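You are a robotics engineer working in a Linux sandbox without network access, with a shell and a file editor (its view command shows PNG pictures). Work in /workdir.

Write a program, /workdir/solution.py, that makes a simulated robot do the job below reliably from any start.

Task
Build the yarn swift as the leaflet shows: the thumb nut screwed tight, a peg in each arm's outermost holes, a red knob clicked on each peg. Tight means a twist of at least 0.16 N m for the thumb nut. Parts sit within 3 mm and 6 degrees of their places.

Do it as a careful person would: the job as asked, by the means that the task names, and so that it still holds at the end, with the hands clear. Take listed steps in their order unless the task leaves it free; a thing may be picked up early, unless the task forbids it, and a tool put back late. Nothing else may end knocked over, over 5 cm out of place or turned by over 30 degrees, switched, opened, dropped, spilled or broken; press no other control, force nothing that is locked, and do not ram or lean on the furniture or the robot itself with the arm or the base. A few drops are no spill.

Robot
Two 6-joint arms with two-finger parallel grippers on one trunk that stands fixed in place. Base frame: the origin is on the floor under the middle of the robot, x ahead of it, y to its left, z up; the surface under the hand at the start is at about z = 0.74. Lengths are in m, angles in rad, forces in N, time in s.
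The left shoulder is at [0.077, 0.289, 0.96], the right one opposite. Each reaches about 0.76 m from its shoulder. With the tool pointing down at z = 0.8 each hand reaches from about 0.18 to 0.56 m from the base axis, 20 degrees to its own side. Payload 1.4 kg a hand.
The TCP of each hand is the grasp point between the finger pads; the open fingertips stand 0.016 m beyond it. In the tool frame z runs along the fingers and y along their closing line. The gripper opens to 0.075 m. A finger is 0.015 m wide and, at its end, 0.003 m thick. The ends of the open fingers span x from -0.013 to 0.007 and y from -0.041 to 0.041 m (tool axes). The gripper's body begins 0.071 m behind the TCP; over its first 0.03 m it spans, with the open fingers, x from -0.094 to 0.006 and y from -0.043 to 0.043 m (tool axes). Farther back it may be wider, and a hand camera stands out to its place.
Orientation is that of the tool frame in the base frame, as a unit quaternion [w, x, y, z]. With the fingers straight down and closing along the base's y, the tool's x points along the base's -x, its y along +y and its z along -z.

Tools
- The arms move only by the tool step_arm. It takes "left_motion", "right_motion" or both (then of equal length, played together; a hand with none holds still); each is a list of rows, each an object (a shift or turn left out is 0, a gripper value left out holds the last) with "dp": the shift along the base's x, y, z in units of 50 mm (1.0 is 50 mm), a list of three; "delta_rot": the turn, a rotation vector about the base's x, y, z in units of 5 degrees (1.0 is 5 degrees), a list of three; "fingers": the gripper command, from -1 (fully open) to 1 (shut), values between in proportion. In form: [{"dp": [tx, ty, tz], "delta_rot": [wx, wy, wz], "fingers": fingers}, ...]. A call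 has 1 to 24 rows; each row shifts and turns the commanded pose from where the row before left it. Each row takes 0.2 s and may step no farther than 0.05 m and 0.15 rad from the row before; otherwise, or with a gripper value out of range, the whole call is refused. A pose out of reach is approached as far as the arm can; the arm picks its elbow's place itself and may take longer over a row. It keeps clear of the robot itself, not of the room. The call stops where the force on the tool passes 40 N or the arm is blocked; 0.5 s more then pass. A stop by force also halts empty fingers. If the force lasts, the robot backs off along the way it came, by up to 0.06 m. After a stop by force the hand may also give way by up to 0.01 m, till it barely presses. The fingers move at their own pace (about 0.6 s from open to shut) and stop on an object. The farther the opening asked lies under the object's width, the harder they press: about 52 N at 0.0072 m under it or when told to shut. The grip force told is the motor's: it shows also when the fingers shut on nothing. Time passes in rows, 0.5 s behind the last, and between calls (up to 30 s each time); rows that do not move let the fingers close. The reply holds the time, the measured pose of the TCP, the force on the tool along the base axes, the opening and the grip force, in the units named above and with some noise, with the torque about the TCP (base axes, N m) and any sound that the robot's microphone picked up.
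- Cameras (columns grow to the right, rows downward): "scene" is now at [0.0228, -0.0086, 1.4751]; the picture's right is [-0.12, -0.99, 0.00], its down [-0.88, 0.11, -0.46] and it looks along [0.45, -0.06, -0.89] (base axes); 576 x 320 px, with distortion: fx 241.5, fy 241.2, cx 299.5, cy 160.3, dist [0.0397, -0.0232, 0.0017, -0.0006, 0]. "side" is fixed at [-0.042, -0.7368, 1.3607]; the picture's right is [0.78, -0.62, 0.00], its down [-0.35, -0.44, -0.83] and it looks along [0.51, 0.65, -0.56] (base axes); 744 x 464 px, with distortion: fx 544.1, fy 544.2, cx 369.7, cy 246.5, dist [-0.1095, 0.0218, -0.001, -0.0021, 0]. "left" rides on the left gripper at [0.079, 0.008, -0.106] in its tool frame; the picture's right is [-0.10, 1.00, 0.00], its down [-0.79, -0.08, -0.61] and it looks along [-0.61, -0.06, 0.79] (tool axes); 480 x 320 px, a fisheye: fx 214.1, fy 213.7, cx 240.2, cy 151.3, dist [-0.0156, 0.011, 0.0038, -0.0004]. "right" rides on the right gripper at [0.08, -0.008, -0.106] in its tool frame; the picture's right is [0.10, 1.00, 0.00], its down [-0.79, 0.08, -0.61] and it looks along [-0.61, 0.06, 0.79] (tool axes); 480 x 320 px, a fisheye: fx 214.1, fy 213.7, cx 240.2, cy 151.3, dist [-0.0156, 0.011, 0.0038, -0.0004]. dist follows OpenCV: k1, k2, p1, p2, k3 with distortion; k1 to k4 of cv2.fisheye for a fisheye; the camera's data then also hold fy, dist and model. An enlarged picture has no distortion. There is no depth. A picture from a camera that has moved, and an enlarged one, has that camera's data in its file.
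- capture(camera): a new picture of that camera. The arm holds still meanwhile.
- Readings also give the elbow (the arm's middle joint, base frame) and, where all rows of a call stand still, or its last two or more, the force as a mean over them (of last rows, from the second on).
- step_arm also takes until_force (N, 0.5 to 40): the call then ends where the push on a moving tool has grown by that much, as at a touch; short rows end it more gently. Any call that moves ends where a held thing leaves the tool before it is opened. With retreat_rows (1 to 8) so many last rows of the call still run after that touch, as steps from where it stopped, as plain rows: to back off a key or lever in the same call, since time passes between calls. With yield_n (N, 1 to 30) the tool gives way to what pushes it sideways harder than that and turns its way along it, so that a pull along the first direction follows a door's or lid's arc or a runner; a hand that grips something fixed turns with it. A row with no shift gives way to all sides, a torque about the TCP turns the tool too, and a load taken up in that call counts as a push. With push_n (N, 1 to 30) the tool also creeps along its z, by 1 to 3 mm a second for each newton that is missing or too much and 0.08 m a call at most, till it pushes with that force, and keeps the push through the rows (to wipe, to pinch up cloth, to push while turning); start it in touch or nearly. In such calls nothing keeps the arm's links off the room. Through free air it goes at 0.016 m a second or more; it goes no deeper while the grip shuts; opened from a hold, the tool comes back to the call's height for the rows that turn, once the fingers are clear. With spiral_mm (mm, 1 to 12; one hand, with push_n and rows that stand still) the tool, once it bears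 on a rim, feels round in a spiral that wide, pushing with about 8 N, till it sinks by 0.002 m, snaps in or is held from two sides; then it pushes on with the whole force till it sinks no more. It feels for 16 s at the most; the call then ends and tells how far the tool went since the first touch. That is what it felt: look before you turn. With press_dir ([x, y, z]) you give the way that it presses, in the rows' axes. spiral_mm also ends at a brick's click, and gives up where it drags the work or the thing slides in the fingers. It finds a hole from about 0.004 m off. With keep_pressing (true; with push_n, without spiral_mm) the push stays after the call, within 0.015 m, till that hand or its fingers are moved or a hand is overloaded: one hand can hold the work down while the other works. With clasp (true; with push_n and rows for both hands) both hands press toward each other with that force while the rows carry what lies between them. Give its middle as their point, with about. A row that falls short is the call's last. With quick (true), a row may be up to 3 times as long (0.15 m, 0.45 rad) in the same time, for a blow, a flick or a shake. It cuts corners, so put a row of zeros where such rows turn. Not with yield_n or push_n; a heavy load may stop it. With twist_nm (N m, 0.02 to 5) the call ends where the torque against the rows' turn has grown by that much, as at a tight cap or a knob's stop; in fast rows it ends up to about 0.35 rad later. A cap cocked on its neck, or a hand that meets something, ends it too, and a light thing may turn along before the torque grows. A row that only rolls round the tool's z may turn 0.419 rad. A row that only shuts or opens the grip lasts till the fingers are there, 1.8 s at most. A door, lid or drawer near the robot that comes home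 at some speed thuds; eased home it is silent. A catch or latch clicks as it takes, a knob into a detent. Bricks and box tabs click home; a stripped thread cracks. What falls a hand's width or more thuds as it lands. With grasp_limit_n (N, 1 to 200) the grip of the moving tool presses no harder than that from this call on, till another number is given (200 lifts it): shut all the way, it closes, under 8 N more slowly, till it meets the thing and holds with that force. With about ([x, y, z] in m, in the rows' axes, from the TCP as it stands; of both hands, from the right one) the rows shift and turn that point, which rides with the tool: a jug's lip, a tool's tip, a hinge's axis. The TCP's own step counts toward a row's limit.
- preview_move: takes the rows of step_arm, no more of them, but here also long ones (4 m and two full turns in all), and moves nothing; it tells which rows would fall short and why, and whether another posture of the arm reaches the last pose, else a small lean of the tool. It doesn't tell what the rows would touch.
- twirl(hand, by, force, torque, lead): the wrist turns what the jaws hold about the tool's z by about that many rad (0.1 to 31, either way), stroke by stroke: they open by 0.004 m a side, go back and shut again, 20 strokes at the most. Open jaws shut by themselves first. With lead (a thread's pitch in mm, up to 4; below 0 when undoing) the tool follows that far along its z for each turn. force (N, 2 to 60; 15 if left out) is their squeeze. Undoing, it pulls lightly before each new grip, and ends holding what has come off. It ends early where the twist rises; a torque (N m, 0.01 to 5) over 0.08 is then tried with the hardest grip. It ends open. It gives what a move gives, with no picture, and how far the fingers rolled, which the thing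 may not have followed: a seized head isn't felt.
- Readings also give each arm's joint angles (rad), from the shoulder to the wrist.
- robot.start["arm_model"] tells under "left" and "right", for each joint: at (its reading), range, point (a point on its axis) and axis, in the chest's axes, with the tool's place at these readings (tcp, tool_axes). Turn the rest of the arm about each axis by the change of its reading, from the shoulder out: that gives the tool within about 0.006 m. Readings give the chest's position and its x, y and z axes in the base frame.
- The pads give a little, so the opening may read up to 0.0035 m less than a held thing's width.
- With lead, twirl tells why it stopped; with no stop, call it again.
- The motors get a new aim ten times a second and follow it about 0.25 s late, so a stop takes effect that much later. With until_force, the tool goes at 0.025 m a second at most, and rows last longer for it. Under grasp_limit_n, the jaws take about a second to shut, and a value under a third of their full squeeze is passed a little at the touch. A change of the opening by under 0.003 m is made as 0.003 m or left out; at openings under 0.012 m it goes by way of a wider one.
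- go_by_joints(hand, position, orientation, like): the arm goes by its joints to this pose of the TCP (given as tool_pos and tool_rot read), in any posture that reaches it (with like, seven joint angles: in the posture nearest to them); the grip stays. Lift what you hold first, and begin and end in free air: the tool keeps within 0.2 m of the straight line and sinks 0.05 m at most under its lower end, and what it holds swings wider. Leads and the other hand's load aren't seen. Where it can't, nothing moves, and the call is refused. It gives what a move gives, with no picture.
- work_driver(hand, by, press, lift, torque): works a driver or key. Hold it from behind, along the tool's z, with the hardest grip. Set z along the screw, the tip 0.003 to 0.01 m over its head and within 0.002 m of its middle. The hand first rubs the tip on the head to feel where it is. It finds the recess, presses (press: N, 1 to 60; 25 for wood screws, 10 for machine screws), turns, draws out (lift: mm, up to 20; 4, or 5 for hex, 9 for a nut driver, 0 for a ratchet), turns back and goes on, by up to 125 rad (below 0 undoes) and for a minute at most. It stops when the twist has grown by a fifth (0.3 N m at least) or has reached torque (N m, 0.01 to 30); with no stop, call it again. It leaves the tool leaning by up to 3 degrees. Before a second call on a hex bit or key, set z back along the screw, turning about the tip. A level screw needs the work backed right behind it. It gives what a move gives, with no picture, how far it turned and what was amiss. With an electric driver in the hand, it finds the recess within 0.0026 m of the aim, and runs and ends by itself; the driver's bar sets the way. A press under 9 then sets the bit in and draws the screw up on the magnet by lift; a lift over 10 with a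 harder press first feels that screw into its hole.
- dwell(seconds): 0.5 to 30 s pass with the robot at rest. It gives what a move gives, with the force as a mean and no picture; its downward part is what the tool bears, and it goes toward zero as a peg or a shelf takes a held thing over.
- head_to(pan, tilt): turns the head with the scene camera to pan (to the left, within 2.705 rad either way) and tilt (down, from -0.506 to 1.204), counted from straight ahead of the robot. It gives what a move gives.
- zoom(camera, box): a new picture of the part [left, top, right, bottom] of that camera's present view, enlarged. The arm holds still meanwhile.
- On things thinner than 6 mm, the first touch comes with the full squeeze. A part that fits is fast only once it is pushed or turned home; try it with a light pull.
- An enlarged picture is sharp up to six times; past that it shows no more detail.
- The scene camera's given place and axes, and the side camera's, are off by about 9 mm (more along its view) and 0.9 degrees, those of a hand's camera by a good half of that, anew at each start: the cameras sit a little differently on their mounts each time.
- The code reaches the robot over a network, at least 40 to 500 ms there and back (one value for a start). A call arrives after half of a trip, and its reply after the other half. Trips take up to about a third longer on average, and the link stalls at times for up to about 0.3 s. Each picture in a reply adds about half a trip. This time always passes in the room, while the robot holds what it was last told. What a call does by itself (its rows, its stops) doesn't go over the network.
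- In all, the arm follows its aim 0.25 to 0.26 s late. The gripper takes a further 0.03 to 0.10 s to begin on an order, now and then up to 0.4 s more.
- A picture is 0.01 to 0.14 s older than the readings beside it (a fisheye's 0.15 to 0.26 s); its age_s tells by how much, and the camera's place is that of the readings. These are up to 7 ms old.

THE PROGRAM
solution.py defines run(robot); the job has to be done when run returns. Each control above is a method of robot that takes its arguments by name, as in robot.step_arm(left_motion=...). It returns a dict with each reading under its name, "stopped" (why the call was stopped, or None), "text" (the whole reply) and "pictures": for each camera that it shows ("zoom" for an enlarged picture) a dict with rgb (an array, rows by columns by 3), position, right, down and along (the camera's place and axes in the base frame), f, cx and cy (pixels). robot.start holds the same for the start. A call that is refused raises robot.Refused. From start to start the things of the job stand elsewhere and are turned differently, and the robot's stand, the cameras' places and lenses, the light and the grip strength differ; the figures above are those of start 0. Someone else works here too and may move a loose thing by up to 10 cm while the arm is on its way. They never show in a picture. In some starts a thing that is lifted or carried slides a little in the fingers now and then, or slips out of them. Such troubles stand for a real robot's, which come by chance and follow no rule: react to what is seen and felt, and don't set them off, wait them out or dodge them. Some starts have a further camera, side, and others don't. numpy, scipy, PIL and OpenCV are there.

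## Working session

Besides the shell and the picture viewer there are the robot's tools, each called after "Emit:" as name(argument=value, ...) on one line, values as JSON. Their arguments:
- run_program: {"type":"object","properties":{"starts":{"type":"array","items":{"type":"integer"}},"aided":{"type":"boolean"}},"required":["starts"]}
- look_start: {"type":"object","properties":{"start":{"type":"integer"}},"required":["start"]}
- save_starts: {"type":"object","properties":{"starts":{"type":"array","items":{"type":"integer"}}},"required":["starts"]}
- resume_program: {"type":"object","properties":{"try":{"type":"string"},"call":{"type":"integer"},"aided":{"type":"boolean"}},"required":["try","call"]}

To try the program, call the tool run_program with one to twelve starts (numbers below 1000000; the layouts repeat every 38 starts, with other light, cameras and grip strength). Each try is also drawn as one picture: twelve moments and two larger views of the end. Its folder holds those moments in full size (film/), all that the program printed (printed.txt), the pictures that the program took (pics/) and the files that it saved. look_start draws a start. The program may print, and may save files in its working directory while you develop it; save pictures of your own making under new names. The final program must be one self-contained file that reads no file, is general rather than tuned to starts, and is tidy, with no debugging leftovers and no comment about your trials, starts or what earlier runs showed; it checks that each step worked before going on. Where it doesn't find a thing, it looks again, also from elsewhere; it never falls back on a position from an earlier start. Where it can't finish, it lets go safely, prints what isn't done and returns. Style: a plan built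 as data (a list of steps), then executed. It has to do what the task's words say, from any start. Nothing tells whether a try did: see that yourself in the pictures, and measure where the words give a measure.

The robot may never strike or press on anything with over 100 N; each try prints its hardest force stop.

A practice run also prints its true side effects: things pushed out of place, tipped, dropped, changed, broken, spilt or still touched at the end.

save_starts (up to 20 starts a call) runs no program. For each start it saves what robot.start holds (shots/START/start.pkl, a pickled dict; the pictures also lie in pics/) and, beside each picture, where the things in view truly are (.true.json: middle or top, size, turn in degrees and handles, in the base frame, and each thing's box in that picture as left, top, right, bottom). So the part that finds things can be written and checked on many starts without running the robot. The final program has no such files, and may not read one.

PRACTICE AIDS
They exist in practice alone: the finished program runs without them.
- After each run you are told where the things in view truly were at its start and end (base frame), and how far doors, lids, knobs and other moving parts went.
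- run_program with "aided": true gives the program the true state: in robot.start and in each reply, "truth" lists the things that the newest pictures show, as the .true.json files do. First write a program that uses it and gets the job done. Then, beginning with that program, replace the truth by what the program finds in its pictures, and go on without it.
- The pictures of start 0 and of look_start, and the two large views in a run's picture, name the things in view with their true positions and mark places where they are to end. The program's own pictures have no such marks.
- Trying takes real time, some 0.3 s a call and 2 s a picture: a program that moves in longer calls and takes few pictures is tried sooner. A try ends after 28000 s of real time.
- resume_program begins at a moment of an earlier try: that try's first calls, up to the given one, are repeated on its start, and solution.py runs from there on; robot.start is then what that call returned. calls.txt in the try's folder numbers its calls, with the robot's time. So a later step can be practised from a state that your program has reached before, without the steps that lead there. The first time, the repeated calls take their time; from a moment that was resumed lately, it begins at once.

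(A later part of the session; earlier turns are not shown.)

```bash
        def tool(height):
            return shifted(base.T @ seat, Z * height) @ inv(part.T)

        def height():
            return (arm.T @ part.T - base.T @ seat)[2, 3]

        finish = {"peg": self.press_peg, "knob": self.press_knob}.get(part.kind, self.slide_down)
        self.travel(arm, tool(entry + 0.02))
        for _ in range(4):
            rate = self.line_up(arm, base, seat, entry)
            arm.follow([arm.q - rate * (height() - entry + 0.007) * t for t in (1 / 3, 2 / 3, 1)], free=False)
            if finish(arm, tool, height):
                break
            print(f"the {part.kind} did not go in; once more")
            arm.move(tool(max(height(), 0) + 0.005), tool(entry + 0.012), pace=0.012, free=False)
        else:
            raise Setback(f"the {part.kind} does not go in")
        self.let_go(arm, 0.045 if part.kind in ("peg", "knob") else max(entry + 0.012, 0.03))
        part.mount(base, spun_like(seat, inv(base.T) @ part.T) if part.kind == "lower arm" else seat)
        free = dict.fromkeys(self.swift() + [body for body in part.chain if body.kind in PLAY])
        self.look(arm, part.middle, list(free), wide=True)
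        if part.support < 0.2 and part.seen > 10:
            self.forget(part)
            raise Setback(f"the {part.kind} is not seen in its place")

    def slide_down(self, arm, tool, height):
        """Lowers a part that has met the bolt's end down the bolt."""
        part, entry = arm.load, FITS[arm.load.kind][2]
        if height() > entry - 0.0025:
            arm.follow([arm.q], free=False, push=7)
            if height() > entry - 0.002:
                return False
        for level in (0.014, -0.004) if part.kind in LAPPED else (-0.004,):
            for aim in np.linspace(height(), level, int(abs(height() - level) / 0.02) + 2)[1:]:
                arm.move(tool(aim), pace=0.008, free=False)
                if height() > max(aim, 0) + 0.011:
                    return False
            if level > 0:
                self.look(arm, apply(arm.T, part.p), [part] + self.swift())
                arm.trim(tool(level), part.p, np.diag([2 * MM, 2 * MM, 3 * MM, 2 * DEG, 2 * DEG, 0.8 * DEG]), 4)
        if height() > 0.002:
            arm.follow([arm.q], free=False, push=7)
            arm.follow([arm.q], free=False)
        return height() < 0.0045

    def rocked(self, T, tilt):
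        """A tool pose at an arm's end, when the arms have given way by a tilt."""
        hub = self.one("lower arm").p
        return turned(T, np.cross(Z, unit((T[:3, 3] - hub) * [1, 1, 0])) * tilt, hub)

    def press_peg(self, arm, tool, height):
        """Pushes a peg home; one that has missed its hole stands too high at the arms' stop."""
        path = arm.line(tool(0.002), self.rocked(tool(0), ROCK - DEG), pace=0.006)
        arm.follow(path, free=False)
        if height() > -0.011:
            arm.follow(path[-1:], free=False, push=5)
        if height() > -0.008:
            return False
        arm.follow(path[-1:], free=False, push=9)
        arm.move(self.rocked(tool(0), DEG), pace=0.008, free=False)
        return True

    def press_knob(self, arm, tool, height):
        """Presses a knob on, harder and harder, till it is heard to snap."""
        arm.heard = ""
        path = arm.line(self.rocked(tool(0), ROCK), pace=0.006)
        arm.follow(path, free=False)
        for push in (12, 18, 23, 28):
            arm.follow(path[-1:], free=False, push=push)
            if "snap" in arm.heard or "click" in arm.heard:
                arm.follow(path[-1:], free=False)
                arm.move(self.rocked(tool(0), DEG), pace=0.008, free=False)
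                return True
        return False

    def stroke(self, nut):
        """The hand, grasp and yaws of the longest clockwise turn that can be given the nut."""
        best = (-np.inf,)
        for arm, pitch in itertools.product(self.arms, range(0, 25, 6)):
            yaws, way = arm.chain.bearing(nut.p) + np.arange(135, -136, -7.5) * DEG, grasp("nut", pitch * DEG)
            poses = np.array([[flat(*nut.p[:2], TOP + z, yaw) @ way for z in (NUT_HOME, 0.105)] for yaw in yaws])
            runs = itertools.groupby(zip(np.isfinite(strain(arm, poses)).all(1), yaws), key=lambda r: r[0])
            for run in ([yaw for _, yaw in group] for ok, group in runs if ok):
                best = max(best, (len(run) - 0.4 * pitch, arm, way, np.array(run)), key=lambda b: b[0])
        if len(best) == 1 or len(best[3]) < 6:
            raise Setback("no hand can turn the nut")
        return best[1:]

    def screw(self, nut):
        """Screws the nut down, pressing on it, till the feet turn with it."""
        foot, free = nut.base, self.swift() + [nut]
        arm, way, yaws = self.stroke(nut)

        def tool(yaw, rise=0.002):
            return flat(*(nut.p + Z * rise), yaw) @ way

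        self.park(but=arm)
        self.travel(arm, tool(yaws[0], 0.025), 0.055)
        self.look(arm, nut.middle, free, wide=True)
        arm.move(tool(yaws[0]), pace=0.012)
        self.look(arm, nut.middle, free)
        total = 0.0
        while total < 11 * 2 * np.pi:
            arm.trim(tool(yaws[0]), PADS, np.diag([1.5 * MM] * 3 + [1.5 * DEG] * 2 + [8 * DEG]), 3)
            arm.grip(0)
            if abs(arm.opening - GRIPS["nut"][0]) > 0.003:
                raise Setback("the fingers have not closed on the nut")
            low, before = nut.seat[2, 3] < NUT_HOME + 2 * THREAD, yaw_of(foot.T)
            path, end = arm.solve([tool(yaw) for yaw in yaws])[0], 0
            for piece in np.array_split(np.arange(len(yaws)), int(np.ceil(len(yaws) / (6 if low else 16)))):
                arm.follow(path[piece], free=False, push=17 if low else 9)
                end = piece[-1]
                if arm.twist > (0.3 if low else 0.25):
                    break
            twist, angle = arm.twist, yaws[0] - yaws[end]
            arm.follow([arm.q], free=False)
            foot.place(shifted(foot.T, (arm.T @ inv(way) - nut.T)[:3, 3] * [1, 1, 0]))
            arm.grip(0.055)
            total += angle
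            nut.mount(foot, flat(0, 0, max(NUT_HOME, nut.seat[2, 3] - THREAD * angle / (2 * np.pi))))
            arm.follow(arm.solve([tool(yaw, 0.004) for yaw in yaws[end::-1]])[0])
            self.look(arm, nut.middle, free, wide=twist > 0.2)
            if low and twist > 0.25 and (wrap(before - yaw_of(foot.T), np.pi / 2) > 8 * DEG or twist > 0.36):
                arm.move(tool(yaws[0], 0.025), pace=0.015)
                return
        raise Setback("the nut does not come tight")
E
cat > src/i_plan.py <<'E'


# --------------------------------------------------------------------------- the job

class Builder(Fitter):
    """The steps of the plan. Each one returns at once if its result stands already."""

    def __init__(self, robot):
        super().__init__(robot)
        self.sited = self.tight = False
        self.target = None

    def loose(self, kind):
        return [body for body in self.all(kind) if body.base is None]

    def seats(self, kind):
        """The empty seats for a kind of part, each as its base and its pose on that."""
        on, z, _ = FITS[kind]
        if kind == "peg":
            seats = [(bar, flat(side * HOLES[-1] * MM, 0, z)) for bar in self.swift()[1:] for side in (1, -1)]
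        elif kind == "knob":
            seats = [(peg, flat(0, 0, z)) for peg in self.built("peg")]
        else:
            seats = [(self.one(on), flat(0, 0, z, np.pi / 2 * (kind in LAPPED)))]
        return [(base, seat) for base, seat in seats if not any(
            rider.kind == kind and np.linalg.norm((rider.home - seat)[:2, 3]) < 0.01 for rider in base.riders)]

    def plan_for(self, part, seats, costs=None):
        costs = np.zeros(len(seats)) if costs is None else costs
        return self.choose(part, [(cost, base.T @ seat) for cost, (base, seat) in zip(costs, seats)],
                           FITS[part.kind][2])

    def plan_lower_arm(self, part):
        """The lower arm may point any way: one that also suits the upper arm is chosen."""
        (foot, seat), = self.seats(part.kind)
        seats, costs = [(foot, seat @ flat(0, 0, 0, yaw)) for yaw in np.arange(0, 180, 15) * DEG], []
        for _, seat in seats:
            with supposing(part, foot.T @ seat):
                plans = [self.plan_for(upper, self.seats(upper.kind)) for upper in self.loose("upper arm")]
            costs.append(min([20.0] + [plan.cost for plan in plans]))
        return self.plan_for(part, seats, costs), seats

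    def plan(self, kind):
        """The turn of the arms, the plan and the seats that best bring an upright part home."""
        parts = [part for part in self.loose(kind) if tilt_of(part.T) < 3 * DEG]
        if kind == "lower arm" and parts:
            return (0, *self.plan_lower_arm(parts[0]))
        seats, best = self.seats(kind), (np.inf, 0, Plan(np.inf))
        angles = {"upper arm": (30, -30, 60, -60, 90), "peg": (90, -90, 180), "knob": (90, -90, 180)}
        rotor = (self.built("lower arm") or self.all("foot"))[0]
        for angle in np.array((0, *angles.get(kind, ()))) * DEG:
            extra = (2 + abs(angle) / 2) * (angle != 0)
            if best[0] > extra + 4:
                with supposing(rotor, rotor.T @ flat(0, 0, 0, angle)):
                    for plan in (self.plan_for(part, seats) for part in parts):
                        best = min(best, (plan.cost + extra, angle, plan), key=lambda b: b[0])
        return (*best[1:], seats)

    def fetch(self, kind):
        """Gets a part into a hand, held so that it can go to its seat; gives that hand."""
        for arm in self.arms:
            if arm.load is not None and arm.load.kind == kind and self.target:
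                return arm
            if arm.load is not None:
                self.put_aside(arm)
        self.target = None
        for _ in range(8):
            if not self.loose(kind):
                self.survey()
                if not self.loose(kind):
                    raise Setback(f"no {kind} is to be seen")
            askew = [part for part in self.loose(kind) if tilt_of(part.T) > 3 * DEG]
            if askew:
                self.relocate(askew[0])
                continue
            if kind in ("peg", "knob"):
                self.align_arms(np.pi / 2, 8 * DEG)
            angle, plan, seats = self.plan(kind)
            if plan.cost == np.inf:
                self.relocate(self.loose(kind)[0])
            elif angle:
                self.turn_arms(angle)
            elif self.take(plan):
                self.target = seats[plan.seat]
                return plan.arm
        raise Setback(f"the {kind} cannot be taken")

    def find_parts(self):
        if not self.bodies:
            self.robot.head_to(pan=-0.05, tilt=1.0)
        if not self.bodies or not self.all("foot") or not all(arm.calibrated for arm in self.arms):
            self.survey()
        if not self.all("foot") or not all(arm.calibrated for arm in self.arms):
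            raise Setback("the pictures do not show enough to begin")

    def sites(self, foot, cross):
        """Poses near the foot's own where the swift has room and the hands reach it, with costs."""
        clutter, tall = self.clutter(foot, cross), self.clutter(foot, above=0.05)
        spokes = np.linspace(-0.125, 0.125, 11)[:, None, None] * [X, Y]
        hubs = []
        for shift in itertools.product(np.arange(-0.042, 0.043, 0.014), repeat=2):
            hub, far = foot.p + (*shift, 0), np.hypot(*shift)
            near, farther = sorted(arm.chain.distance(hub) for arm in self.arms)
            if far < 0.043:
                hubs.append((50 * max(0, near - 0.41) + 10 * max(0, farther - 0.5) + 8 * far
                             + 300 * max(0, 0.205 - tall(hub)) + 15 * max(0, 0.13 - clutter(hub)), hub))
        hubs = sorted(hubs, key=lambda h: h[0])
        for cost, hub in hubs[:3] + [h for h in hubs[3:] if np.allclose(h[1], foot.p)]:
            for angle in np.arange(-45, 91, 15) * DEG:
                T = flat(*hub, yaw_of(foot.T) + angle)
                if clutter(apply(T, spokes)).min() > 0.03:
                    yield cost + 0.3 * abs(angle) + 1.0 * (not np.allclose(T, foot.T, atol=1e-3)), T

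    def site_foot(self):
        """Shifts and turns the foot a little, if the hands reach it much better that way."""
        for arm in self.arms:
            if arm.load is not None and arm.load.kind == "foot":
                self.set_down(arm, self.target or self.free_spots(arm.load, arm.T[:3, 3]))
                self.sited = True
        while not self.sited:
            foot, cross, sites = self.one("foot"), self.one("cross foot"), []
            for cost, T in self.sites(foot, cross):
                with supposing(foot, T):
                    sites.append((cost + min(30, self.plan_for(cross, self.seats(cross.kind)).cost), T))
            plan = self.choose(foot, sites, 0.01)
            best = min(sites, key=lambda site: site[0], default=(0, foot.T))[1]
            if plan.cost == np.inf or np.allclose(best, foot.T, atol=1e-3):
                self.sited = True
            elif self.take(plan):
                self.target = sites[plan.seat:plan.seat + 1]
                self.set_down(plan.arm, self.target)
                self.sited = True

    def build(self, kind, count=1):
        if len(self.built(kind)) < count:
            arm = self.fetch(kind)
            try:
                self.insert(arm, *self.target)
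            finally:
                self.target = None

    def tighten(self):
        if not self.tight:
            self.screw(self.built("nut")[0])
            self.tight = True

    def align_arms(self, period=np.pi, within=3 * DEG):
        """Turns the lower arm into line with the foot, or with either foot."""
        self.turn_arms(wrap(yaw_of(self.one("foot").T) - yaw_of(self.one("lower arm").T), period), within)

    def review(self):
        """Takes the hands away and looks whether every part is still in its place."""
        self.park()
        sight = self.overview()
        self.adjust(sight, self.around(), self.swift() + self.built("peg"))
        gone = [part for part in self.built("peg") + self.built("knob") if part.seen > 8 and part.support < 0.15]
        for part in gone:
            self.forget(part)
        if gone:
            raise Setback(f"a {gone[0].kind} is not in its place")

    def recover(self):
        """Takes all push off the hands, frees empty ones and lifts them clear."""
        for arm in self.arms:
            if arm.T[2, 3] < TOP + 0.2:
                with contextlib.suppress(Setback, self.robot.Refused):
                    arm.follow([arm.q], free=False)
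                    if arm.load is None:
                        arm.grip(arm.opening + 0.014)
                    lowest = min(apply(arm.T, s.corners)[:, 2].min() for s in hand_solids(0, arm.load))
                    arm.move(shifted(arm.T, Z * np.clip(TOP + 0.1 - lowest, 0.02, 0.09)), pace=0.015)

    def give_up(self):
        """Sets down what the hands hold and takes them away."""
        for arm in self.arms:
            with contextlib.suppress(Setback, self.robot.Refused):
                if arm.load is not None:
                    self.put_aside(arm)
        with contextlib.suppress(Setback, self.robot.Refused):
            self.park()


PLAN = [
    ("find the parts", Builder.find_parts),
    ("set the foot within reach", Builder.site_foot),
    ("lap the cross foot over the foot", Builder.build, "cross foot"),
    ("put the spacer on the bolt", Builder.build, "spacer"),
    ("put the washer on the bolt", Builder.build, "washer"),
    ("put the arm with its notch up on the bolt", Builder.build, "lower arm"),
    ("lap the other arm over it", Builder.build, "upper arm"),
    ("put the thumb nut on the bolt", Builder.build, "nut"),
    ("screw the thumb nut tight", Builder.tighten),
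    *[(f"push peg {n} into an outermost hole", Builder.build, "peg", n) for n in (1, 2, 3, 4)],
    *[(f"click knob {n} onto a peg", Builder.build, "knob", n) for n in (1, 2, 3, 4)],
    ("turn the arms into line with the feet", Builder.align_arms),
    ("take the hands away and check the swift", Builder.review),
]
TRIES = 6


def run(robot):
    """Works through the plan; after a setback it goes through it again from the top."""
    builder, setbacks, index = Builder(robot), Counter(), 0
    while index < len(PLAN):
        name, action, *arguments = PLAN[index]
        try:
            action(builder, *arguments)
            index += 1
        except (Setback, robot.Refused) as trouble:
            print(f"{name}: {trouble}")
            setbacks[name] += 1
            builder.recover()
            if setbacks[name] == TRIES:
                builder.give_up()
                print("Not done:", "; ".join(step[0] for step in PLAN[index:]))
                return
            index = 0
    print("The yarn swift is built.")
E
python3 - <<'E'
p='/workdir/src/d_arm.py'; s=open(p).read()
s=s.replace('''        return np.arctan2(away[..., 1], away[..., 0])
''','''        return np.arctan2(away[..., 1], away[..., 0])

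    def distance(self, point):
        return np.linalg.norm((point - self.points[0])[:2])
''')
open(p,'w').write(s)
E
cat > t7.py <<'E'
exec(open('dev.py').read())
import sys
class Fake:
    def __init__(s,S): s.start=pickle.load(open(f'shots/{S}/start.pkl','rb'))
def desc(p):
    if p.cost==np.inf: return 'NONE'
    G=inv(p.stance)@p.at; z=G[:3,2]; arm=p.arm
    return 'c%.1f %s pitch %d along %d roll %d'%(p.cost,arm.hand[0],round(np.degrees(np.arctan2(z[0],-z[2]))),apply(G,PADS)[0]*1000,np.degrees(np.arcsin(G[2,1])))
if __name__=='__main__':
  for S in map(int,sys.argv[1:]):
    t0=time.time(); b=Builder(Fake(S)); b.bodies=truth_bodies(all_truth(S)); foot=b.one('foot'); print(S,foot.p,b.missing()); out=[]
    def take(plan):
        out.append('%s[%s]'%(plan.part.kind,desc(plan))); b.last=plan; return True
    def set_down(arm,seats):
        p=b.last; old=p.part.T; p.part.T=flat(*seats[0 if len(seats)==1 else p.seat][1][:3,3],yaw_of(p.put)); out.append('-> %s %d'%(np.round((p.part.p-old[:3,3])[:2]*1000),wrap(yaw_of(p.part.T)-yaw_of(old),np.pi)/DEG))
    def turn_arms(angle,within=7*DEG):
        r=b.one('lower arm')
        if abs(angle)>within: out.append('TURN %d'%(angle/DEG)); r.place(r.T@flat(0,0,0,angle))
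    def insert(arm,base,seat): b.last.part.mount(base,seat); out.append('yaw %d'%(yaw_of(base.T@seat)/DEG)) if b.last.part.kind in BARS else 0
    def screw(nut):
        arm,way,yaws=b.stroke(nut); out.append('stroke %s %d pitch %d'%(arm.hand[0],np.ptp(yaws)/DEG,np.degrees(np.arctan2(way[0,2],-way[2,2])))); foot.place(foot.T@flat(0,0,0,-30*DEG))
    b.take,b.set_down,b.turn_arms,b.insert,b.screw=take,set_down,turn_arms,insert,screw; b.survey=lambda:0
    for name,action,*a in PLAN[1:-1]:
        try: action(b,*a)
        except Setback as e: out.append('FAIL %s'%e)
    print('  ',' '.join(out),'%.0fs'%(time.time()-t0))
E
export OMP_NUM_THREADS=1 OPENBLAS_NUM_THREADS=1; (python3 t7.py 15 > tmp/a.txt 2>&1 &  python3 t7.py 0 > tmp/b.txt 2>&1; wait); cat tmp/a.txt tmp/b.txt
```

```text
15 [0.39 0.02 0.75] []
Traceback (most recent call last):
  File "/workdir/t7.py", line 24, in <module>
    try: action(b,*a)
         ~~~~~~^^^^^^
  File "/workdir/src/i_plan.py", line 136, in build
    arm = self.fetch(kind)
  File "/workdir/src/i_plan.py", line 78, in fetch
    angle, plan, seats = self.plan(kind)
                         ~~~~~~~~~^^^^^^
  File "/workdir/src/i_plan.py", line 47, in plan
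    return (0, *self.plan_lower_arm(parts[0]))
                ~~~~~~~~~~~~~~~~~~~^^^^^^^^^^
  File "/workdir/src/i_plan.py", line 39, in plan_lower_arm
    plans = [self.plan_for(upper, self.seats(upper.kind)) for upper in self.loose("upper arm")]
             ~~~~~~~~~~~~~^^^^^^^^^^^^^^^^^^^^^^^^^^^^^^^
  File "/workdir/src/i_plan.py", line 30, in plan_for
    return self.choose(part, [(cost, base.T @ seat) for cost, (base, seat) in zip(costs, seats)],
           ~~~~~~~~~~~^^^^^^^^^^^^^^^^^^^^^^^^^^^^^^^^^^^^^^^^^^^^^^^^^^^^^^^^^^^^^^^^^^^^^^^^^^^
  File "/workdir/src/g_hands.py", line 203, in choose
    put_costs, pick_costs = (
    ^^^^^^^^^^^^^^^^^^^^^
  File "/workdir/src/g_hands.py", line 204, in <genexpr>
    costs + strain(arm, poses) + strain(arm, nudged(poses, np.r_[Z * rise, 0, 0, 0]))
            ~~~~~~^^^^^^^^^^^^
  File "/workdir/src/g_hands.py", line 50, in strain
    q, margin = arm.solve(poses)
                ~~~~~~~~~^^^^^^^
  File "/workdir/src/d_arm.py", line 101, in solve
    return self.chain.solve(nudged(np.reshape(goals, (-1, 4, 4)), -self.error[6:]), seed,
           ~~~~~~~~~~~~~~~~^^^^^^^^^^^^^^^^^^^^^^^^^^^^^^^^^^^^^^^^^^^^^^^^^^^^^^^^^^^^^^
  File "/workdir/src/d_arm.py", line 52, in solve
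    error = pose_errors(goals, T)
  File "/workdir/src/a_geom.py", line 82, in pose_errors
    turns = Rotation.from_matrix(goals[:, :3, :3] @ poses[:, :3, :3].transpose(0, 2, 1))
  File "scipy/spatial/transform/_rotation.pyx", line 1143, in scipy.spatial.transform._rotation.Rotation.from_matrix
ValueError: Non-positive determinant (left-handed or null coordinate frame) in rotation matrix 0: [[ 8.49e+09  2.60e+08  4.04e+08]
 [-3.00e+10 -9.19e+08 -1.43e+09]
 [-5.12e-02  1.31e-01  9.90e-01]].
0 [ 0.48 -0.08  0.75] []
Traceback (most recent call last):
  File "/workdir/t7.py", line 24, in <module>
    try: action(b,*a)
         ~~~~~~^^^^^^
  File "/workdir/src/i_plan.py", line 136, in build
    arm = self.fetch(kind)
  File "/workdir/src/i_plan.py", line 78, in fetch
    angle, plan, seats = self.plan(kind)
                         ~~~~~~~~~^^^^^^
  File "/workdir/src/i_plan.py", line 55, in plan
    for plan in (self.plan_for(part, seats) for part in parts):
                ^^^^^^^^^^^^^^^^^^^^^^^^^^^^^^^^^^^^^^^^^^^^^^
  File "/workdir/src/i_plan.py", line 55, in <genexpr>
    for plan in (self.plan_for(part, seats) for part in parts):
                 ~~~~~~~~~~~~~^^^^^^^^^^^^^
  File "/workdir/src/i_plan.py", line 30, in plan_for
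    return self.choose(part, [(cost, base.T @ seat) for cost, (base, seat) in zip(costs, seats)],
           ~~~~~~~~~~~^^^^^^^^^^^^^^^^^^^^^^^^^^^^^^^^^^^^^^^^^^^^^^^^^^^^^^^^^^^^^^^^^^^^^^^^^^^
  File "/workdir/src/g_hands.py", line 203, in choose
    put_costs, pick_costs = (
    ^^^^^^^^^^^^^^^^^^^^^
  File "/workdir/src/g_hands.py", line 204, in <genexpr>
    costs + strain(arm, poses) + strain(arm, nudged(poses, np.r_[Z * rise, 0, 0, 0]))
            ~~~~~~^^^^^^^^^^^^
  File "/workdir/src/g_hands.py", line 50, in strain
    q, margin = arm.solve(poses)
                ~~~~~~~~~^^^^^^^
  File "/workdir/src/d_arm.py", line 101, in solve
    return self.chain.solve(nudged(np.reshape(goals, (-1, 4, 4)), -self.error[6:]), seed,
           ~~~~~~~~~~~~~~~~^^^^^^^^^^^^^^^^^^^^^^^^^^^^^^^^^^^^^^^^^^^^^^^^^^^^^^^^^^^^^^
  File "/workdir/src/d_arm.py", line 52, in solve
    error = pose_errors(goals, T)
  File "/workdir/src/a_geom.py", line 82, in pose_errors
    turns = Rotation.from_matrix(goals[:, :3, :3] @ poses[:, :3, :3].transpose(0, 2, 1))
  File "scipy/spatial/transform/_rotation.pyx", line 1143, in scipy.spatial.transform._rotation.Rotation.from_matrix
ValueError: Non-positive determinant (left-handed or null coordinate frame) in rotation matrix 0: [[ 0.    0.    0.  ]
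 [ 0.    0.    0.  ]
 [-0.5   0.49  0.71]].
```

```bash
cd /workdir && ls && wc -l src/*.py && cat src/a_geom.py src/b_model.py
```

```text
an1.py
base.py
dev.py
e1.py
e2.py
e3.py
e4.py
e5.py
kin.py
kit.py
last.sh
ld.py
lib0.py
mk.py
mont.py
pics
pre.py
runs
shots
solution.py
src
start0
t1.py
t10.py
t11.py
t12.py
t2.py
t3.py
t4.py
t5.py
t6.py
t7.py
t8.py
t9.py
tmp
x_common.py
  134 src/a_geom.py
  225 src/b_model.py
  274 src/c_vision.py
  224 src/d_arm.py
  173 src/e_find.py
  168 src/f_bench.py
  242 src/g_hands.py
  302 src/h_skills.py
  218 src/i_plan.py
 1960 total
"""Builds the yarn swift: feet, spacer, washer, arms, thumb nut, pegs and knobs.

The arms are soft and their readings are degrees off, so every fine move is aimed by
fitting a solid model of the kit to the hand camera's pictures. The job itself is the
list PLAN at the end of the file.
"""
import contextlib
import copy
import functools
import itertools
from collections import Counter, namedtuple

import cv2
import numpy as np
from scipy.spatial import ConvexHull, cKDTree
from scipy.spatial.transform import Rotation

MM = 0.001
DEG = np.pi / 180
X, Y, Z = np.eye(3)


# --------------------------------------------------------------------------- rigid motions

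def unit(v):
    return v / (np.linalg.norm(v, axis=-1, keepdims=True) + 1e-12)


def turn(rotvec):
    return cv2.Rodrigues(np.asarray(rotvec, float))[0]


def rotvec(R):
    return Rotation.from_matrix(R).as_rotvec()


def squared(R):
    """The rotation nearest to a matrix of rounded axes."""
    return Rotation.from_matrix(R).as_matrix()


def pose(p=(0, 0, 0), R=None):
    T = np.eye(4)
    T[:3, 3] = p
    if R is not None:
        T[:3, :3] = R
    return T


def flat(x, y, z, yaw=0.0):
    return pose((x, y, z), turn(Z * yaw))


def inv(T):
    return pose(-T[:3, :3].T @ T[:3, 3], T[:3, :3].T)


def apply(T, points):
    return np.asarray(points) @ T[:3, :3].T + T[:3, 3]


def twist(d):
    """The motion that a six-vector (shift, turn) stands for."""
    return pose(d[:3], turn(d[3:]))


def untwist(T):
    return np.r_[T[:3, 3], rotvec(T[:3, :3])]


def shifted(T, v):
    return pose(T[:3, 3] + v, T[:3, :3])


def turned(T, w, about):
    R = turn(w)
    return pose(about + R @ (T[:3, 3] - about), R @ T[:3, :3])


def pose_errors(goals, poses):
    """Shift and turn, in base axes, from each pose to its goal."""
    turns = Rotation.from_matrix(goals[:, :3, :3] @ poses[:, :3, :3].transpose(0, 2, 1))
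    return np.c_[goals[:, :3, 3] - poses[:, :3, 3], turns.as_rotvec()]


def nudged(poses, error):
    """Poses shifted and turned, each about its own origin, by a six-vector in base axes."""
    poses = np.array(poses)
    poses[..., :3, 3] += error[:3]
    poses[..., :3, :3] = turn(error[3:]) @ poses[..., :3, :3]
    return poses


def swing(a, b):
    """The shortest turn, as a rotation vector, from direction a to direction b."""
    axis = np.cross(a, b)
    if np.linalg.norm(axis) < 1e-9 and a @ b < 0:
        return np.pi * unit(np.cross(a, [0.3, 0.5, 0.8]))
    return unit(axis) * np.arctan2(np.linalg.norm(axis), a @ b)


def yaw_of(T):
    return np.arctan2(T[1, 0], T[0, 0])


def tilt_of(T):
    return np.arccos(np.clip(T[2, 2], -1, 1))


def wrap(angle, period=2 * np.pi):
    return (angle + period / 2) % period - period / 2


def spun_like(T, other, step=1e-9):
    """A pose turned about its own z, by whole steps, to be as like another as it can."""
    return T @ flat(0, 0, 0, step * np.round(yaw_of(inv(T) @ other) / step))


def heading(angle):
    return np.array([np.cos(angle), np.sin(angle), 0.0])


def spread(shift_mm, turn_deg):
    """Covariance of a pose from standard deviations along and about its own axes."""
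    return np.diag(np.r_[np.ones(3) * shift_mm * MM, np.ones(3) * turn_deg * DEG] ** 2)


def carry_over(cov, T):
    """A covariance given in one frame, seen from the frame that stands at T in it."""
    R, p = T[:3, :3], T[:3, 3]
    A = np.zeros((6, 6))
    A[:3, :3] = A[3:, 3:] = R.T
    A[:3, 3:] = R.T @ np.cross(np.eye(3), p).T
    return A @ cov @ A.T


# --------------------------------------------------------------------------- the solid model

# stuff: its two hues and its lightness (see features), counted from those of the green mat
LOOKS = {"mat": (0, 0, 0), "wood": (0.35, -0.11, 0.04), "dark": (0.45, -0.05, -0.15),
         "rim": (0.42, -0.08, -0.15), "steel": (0.17, 0.09, 0.0), "white": (0.19, 0.1, 0.2),
         "brass": (0.3, -0.46, -0.22), "red": (0.95, 0.02, -0.17), "hole": (0.5, -0.2, -0.5),
         "finger": (0.2, 0.1, -0.33), "unknown": (0, 0, 0)}
GLARE = {"wood": (0.23, -0.04, 0.14), "dark": (0.33, -0.01, 0.0),      # a second look, by the light
         "brass": (0.2, -0.05, 0.2), "steel": (0.17, 0.05, -0.2)}
STUFF = list(LOOKS)
PALETTE = np.array([[LOOKS[s] for s in STUFF], [GLARE.get(s, LOOKS[s]) for s in STUFF]], np.float32)


class Solid:
    """A convex solid of one stuff, given by its corners in mm."""

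    def __init__(self, corners, stuff, edges=True):
        corners = np.asarray(corners, float) * MM
        hull = ConvexHull(corners)
        self.stuff = STUFF.index(stuff)
        self.corners = corners[hull.vertices]
        self.centre = (corners.max(0) + corners.min(0)) / 2
        self.radius = np.linalg.norm(corners - self.centre, axis=1).max()
        self.planes = np.unique(np.round(hull.equations, 7), axis=0)
        pieces = []
        for face, (simplex, others) in enumerate(zip(hull.simplices, hull.neighbors)):
            for k, other in enumerate(others):
                n, m = hull.equations[face, :3], hull.equations[other, :3]
                if other > face and n @ m < 0.99999:
                    a, b = corners[np.delete(simplex, k)]
                    t = np.linspace(0, 1, int(np.linalg.norm(b - a) / 0.008) + 2)[:, None]
                    line = a + t * (b - a)
                    pieces += [(p, q, n, m) for p, q in zip(line, line[1:])]
        self.pieces = np.array(pieces).reshape(-1, 4, 3)
        ends = self.pieces[:, :2].reshape(-1, 3)
        self.samples = ends[np.unique(np.round(ends / 0.004), axis=0, return_index=True)[1]]
        if not edges:
            self.pieces = self.pieces[:0]

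    def hit(self, origin, rays):
        """How far each ray goes before it enters the solid (inf if it never does)."""
        depth = np.full(len(rays), np.inf)
        to_centre = self.centre - origin
        near = np.flatnonzero(to_centre @ to_centre - (rays @ to_centre) ** 2 < self.radius ** 2)
        slope = rays[near] @ self.planes[:, :3].T
        t = -(self.planes[:, :3] @ origin + self.planes[:, 3]) / np.where(slope == 0, 1e-12, slope)
        enter = np.where(slope < 0, t, -np.inf).max(1)
        leave = np.where(slope >= 0, t, np.inf).min(1)
        inside = (enter < leave) & (enter > 0)
        depth[near[inside]] = enter[inside]
        return depth

    def moved(self, T):
        other = copy.copy(self)
        other.corners, other.centre = apply(T, self.corners), apply(T, self.centre)
        other.samples = apply(T, self.samples)
        normals = self.planes[:, :3] @ T[:3, :3].T
        other.planes = np.c_[normals, self.planes[:, 3] - normals @ T[:3, 3]]
        other.pieces = self.pieces @ T[:3, :3].T + np.outer([1, 1, 0, 0], T[:3, 3])
        return other

    def gap(self, points):
        """A lower bound of each point's distance from the solid; below zero inside it."""
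        return (points @ self.planes[:, :3].T + self.planes[:, 3]).max(1)


def box(x, y, z, stuff, edges=True):
    return Solid(list(itertools.product(x, y, z)), stuff, edges)


def lathe(profile, stuff, x=0.0, sides=32, edges=True):
    """A turned solid from (radius, height) pairs."""
    angles = np.arange(sides) * 2 * np.pi / sides
    grow = 2 / (1 + np.cos(np.pi / sides))
    return Solid([(x + grow * r * np.cos(a), grow * r * np.sin(a), z)
                  for r, z in profile for a in angles], stuff, edges)


def bore(radius, low, high, x=0.0):
    """A hole, drawn as a dark disc just under either face."""
    return lathe([(radius, low + 0.8), (radius, high - 0.8)], "hole", x, 20)


def bar(length, stuff, notch_up, holes=()):
    """A half-lapped bar with its origin under its middle."""
    half, lap = length / 2, (0, 9) if notch_up else (9, 18)
    ends = [box((s * NOTCH, s * half), (-15, 15), (0, 18), stuff) for s in (-1, 1)]
    return (ends + [box((-NOTCH, NOTCH), (-15, 15), lap, stuff), bore(4.35, *lap)]
            + [bore(4.35, 0, 18, s * x) for x in holes for s in (-1, 1)])


def finger(side):
    """One finger in the tool's axes, with its inner face at y = 0."""
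    def slab(*levels):
        return [(x, side * y, z) for level, z in levels for x, y in level]
    return [Solid(slab(*levels), "finger") for levels in zip(FINGER, FINGER[1:])]


NOTCH = 15.6
HOLES = (100, 130, 160)
FINGER = [([(6.0, 0), (6.0, 2.7), (-6.7, 2.7), (-6.7, 0)], 16.0),
          ([(6.3, 0.95), (6.3, 7.6), (-30.8, 5.3), (-30.8, 0.95)], -11.5),
          ([(8.0, 4.1), (8.0, 27.5), (-73.6, 12.0), (-73.6, 4.1)], -62.0)]
MAT, STEP = np.array([(-150, 170), (-410, 410)]), 9       # the board's extent and thickness
RACK = np.array([(41, 69), (-390, -210)])
TOP = 0.74 + STEP * MM
# where the board's post and rack hold their parts
FIXTURES = {"washer": [flat(-0.010, 0.190, 0.008)],
            "peg": [flat(0.055, y, 0.003) for y in (-0.233, -0.278, -0.323, -0.368)]}
SHAPES = {
    "board": [box(*MAT, (-1, 0), "mat"), box(*MAT, (-STEP, -1), "rim", edges=False),
              box((-190, 900), (-1200, 1200), (-30, -STEP), "wood", edges=False),
              box(*RACK, (0, 18), "wood"),
              lathe([(3.7, 0), (3.7, 18)], "wood", sides=12).moved(FIXTURES["washer"][0] @ flat(0, 0, -0.008))],
    "foot": bar(250, "dark", True)[:3] + [lathe([(3.85, 9), (3.85, 89.2), (3.05, 90)], "steel", sides=20)],
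    "cross foot": bar(250, "dark", False),
    "lower arm": bar(360, "wood", True, HOLES),
    "upper arm": bar(360, "wood", False, HOLES),
    "spacer": [lathe([(19, 0), (20, 1), (20, 7), (16, 13)], "wood"),
               lathe([(16, 12), (16, 22)], "wood"),
               lathe([(16, 21), (20, 27), (20, 33), (19, 34)], "wood"), bore(4.35, 0, 34)],
    "washer": [lathe([(16.5, 0), (17, 0.5), (17, 5.5), (16.5, 6)], "white")],
    "nut": [lathe([(11.6, 0), (13.5, 2), (13.5, 17), (11.6, 19)], "brass"), bore(4.8, 0, 19)],
    "peg": [lathe([(3, 0), (4, 1), (4, 15)], "dark", sides=20),
            lathe([(7, 15), (7, 82)], "dark", sides=24),
            lathe([(3, 82), (3, 88), (2.3, 89)], "dark", sides=16)],
    "knob": [lathe([(11.4, 0), (12, 1), (12, 10), (11.6, 12), (10, 16), (6.5, 19), (2, 20)],
                   "red", sides=24)],
    "gripper": [box((-94, 10), (-50, 50), (-100, -63), "finger", edges=False),
                lathe([(36, -210), (36, -100)], "finger", x=-44, sides=12, edges=False)],
    "camera": [box((60, 100), (-26, 26), (-135, -90), "finger", edges=False)],
    "leaflet": [Solid([(x, y, z) for x, z in ((178, -9), (328, 251), (380, -9)) for y in (-235, 235)],
                      "unknown", edges=False)],
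    "platform": [box((-80, 157), (-432, 432), (805, 865), "unknown", edges=False)],
}
FINGERS = {side: finger(side) for side in (1, -1)}


def extent(kind):
    """Half the width, and the height, of a kind of part."""
    return np.vstack([solid.corners for solid in SHAPES[kind]]).max(0)[1:]


class Body:
    """A thing with its pose T, in the room or, when carried, in the tool's frame.

    A part that is built in rides on its base and moves with it; home is its place there,
    or in the hand.
    """

    def __init__(self, kind, T, cov=None, carried=False):
        self.kind, self.T, self.cov, self.carried = kind, T, cov, carried
        self.solids = list(SHAPES[kind])
        self.base, self.home, self.riders = None, None, []
        self.support, self.seen = 0.0, 0

    @property
    def p(self):
        return self.T[:3, 3]

    @property
    def seat(self):
        return self.T if self.base is None else inv(self.base.T) @ self.T

    @property
    def middle(self):
        return apply(self.T, Z * extent(self.kind)[1] / 2)

    @property
    def expected(self):
        return self.seat if self.home is None else spun_like(self.home, self.seat)

    @property
    def chain(self):
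        """The body and all that it rides on."""
        return [self] + (self.base.chain if self.base else [])

    @property
    def family(self):
        return [self] + [body for rider in self.riders for body in rider.family]

    def place(self, T):
        step = T @ inv(self.T)
        for body in self.family:
            body.T = step @ body.T

    def mount(self, base, seat=None):
        if self.base is not None:
            self.base.riders.remove(self)
        self.base, self.home = base, seat
        if base is not None:
            base.riders.append(self)
            self.place(base.T @ seat)


def gripper(opening):
    hand = Body("gripper", pose(), spread(5, 0.5), carried=True)
    for side, solids in FINGERS.items():
        hand.solids += [solid.moved(pose(Y * side * opening / 2)) for solid in solids]
    return hand


class Room:
    """The solids of some bodies, to measure gaps from."""

    def __init__(self, bodies):
        self.solids = [solid.moved(body.T) for body in bodies for solid in body.solids
                       if solid.stuff != STUFF.index("hole")]
        self.centres = np.array([solid.centre for solid in self.solids])
        self.radii = np.array([solid.radius for solid in self.solids])

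    def gap(self, solids, T, enough=0.03):
        """The smallest gap, up to enough, between the room and solids that stand at T."""
        least, back = enough, inv(T)
        for mine in solids:
            centre = apply(T, mine.centre)
            apart = np.linalg.norm(self.centres - centre, axis=1) - self.radii - mine.radius
            for k in np.flatnonzero(apart < least):
                theirs = self.solids[k]
                if theirs.gap(centre[None])[0] < mine.radius + least:
                    least = min(least, theirs.gap(apply(T, mine.samples)).min(),
                                mine.gap(apply(back, theirs.samples)).min())
        return least
```

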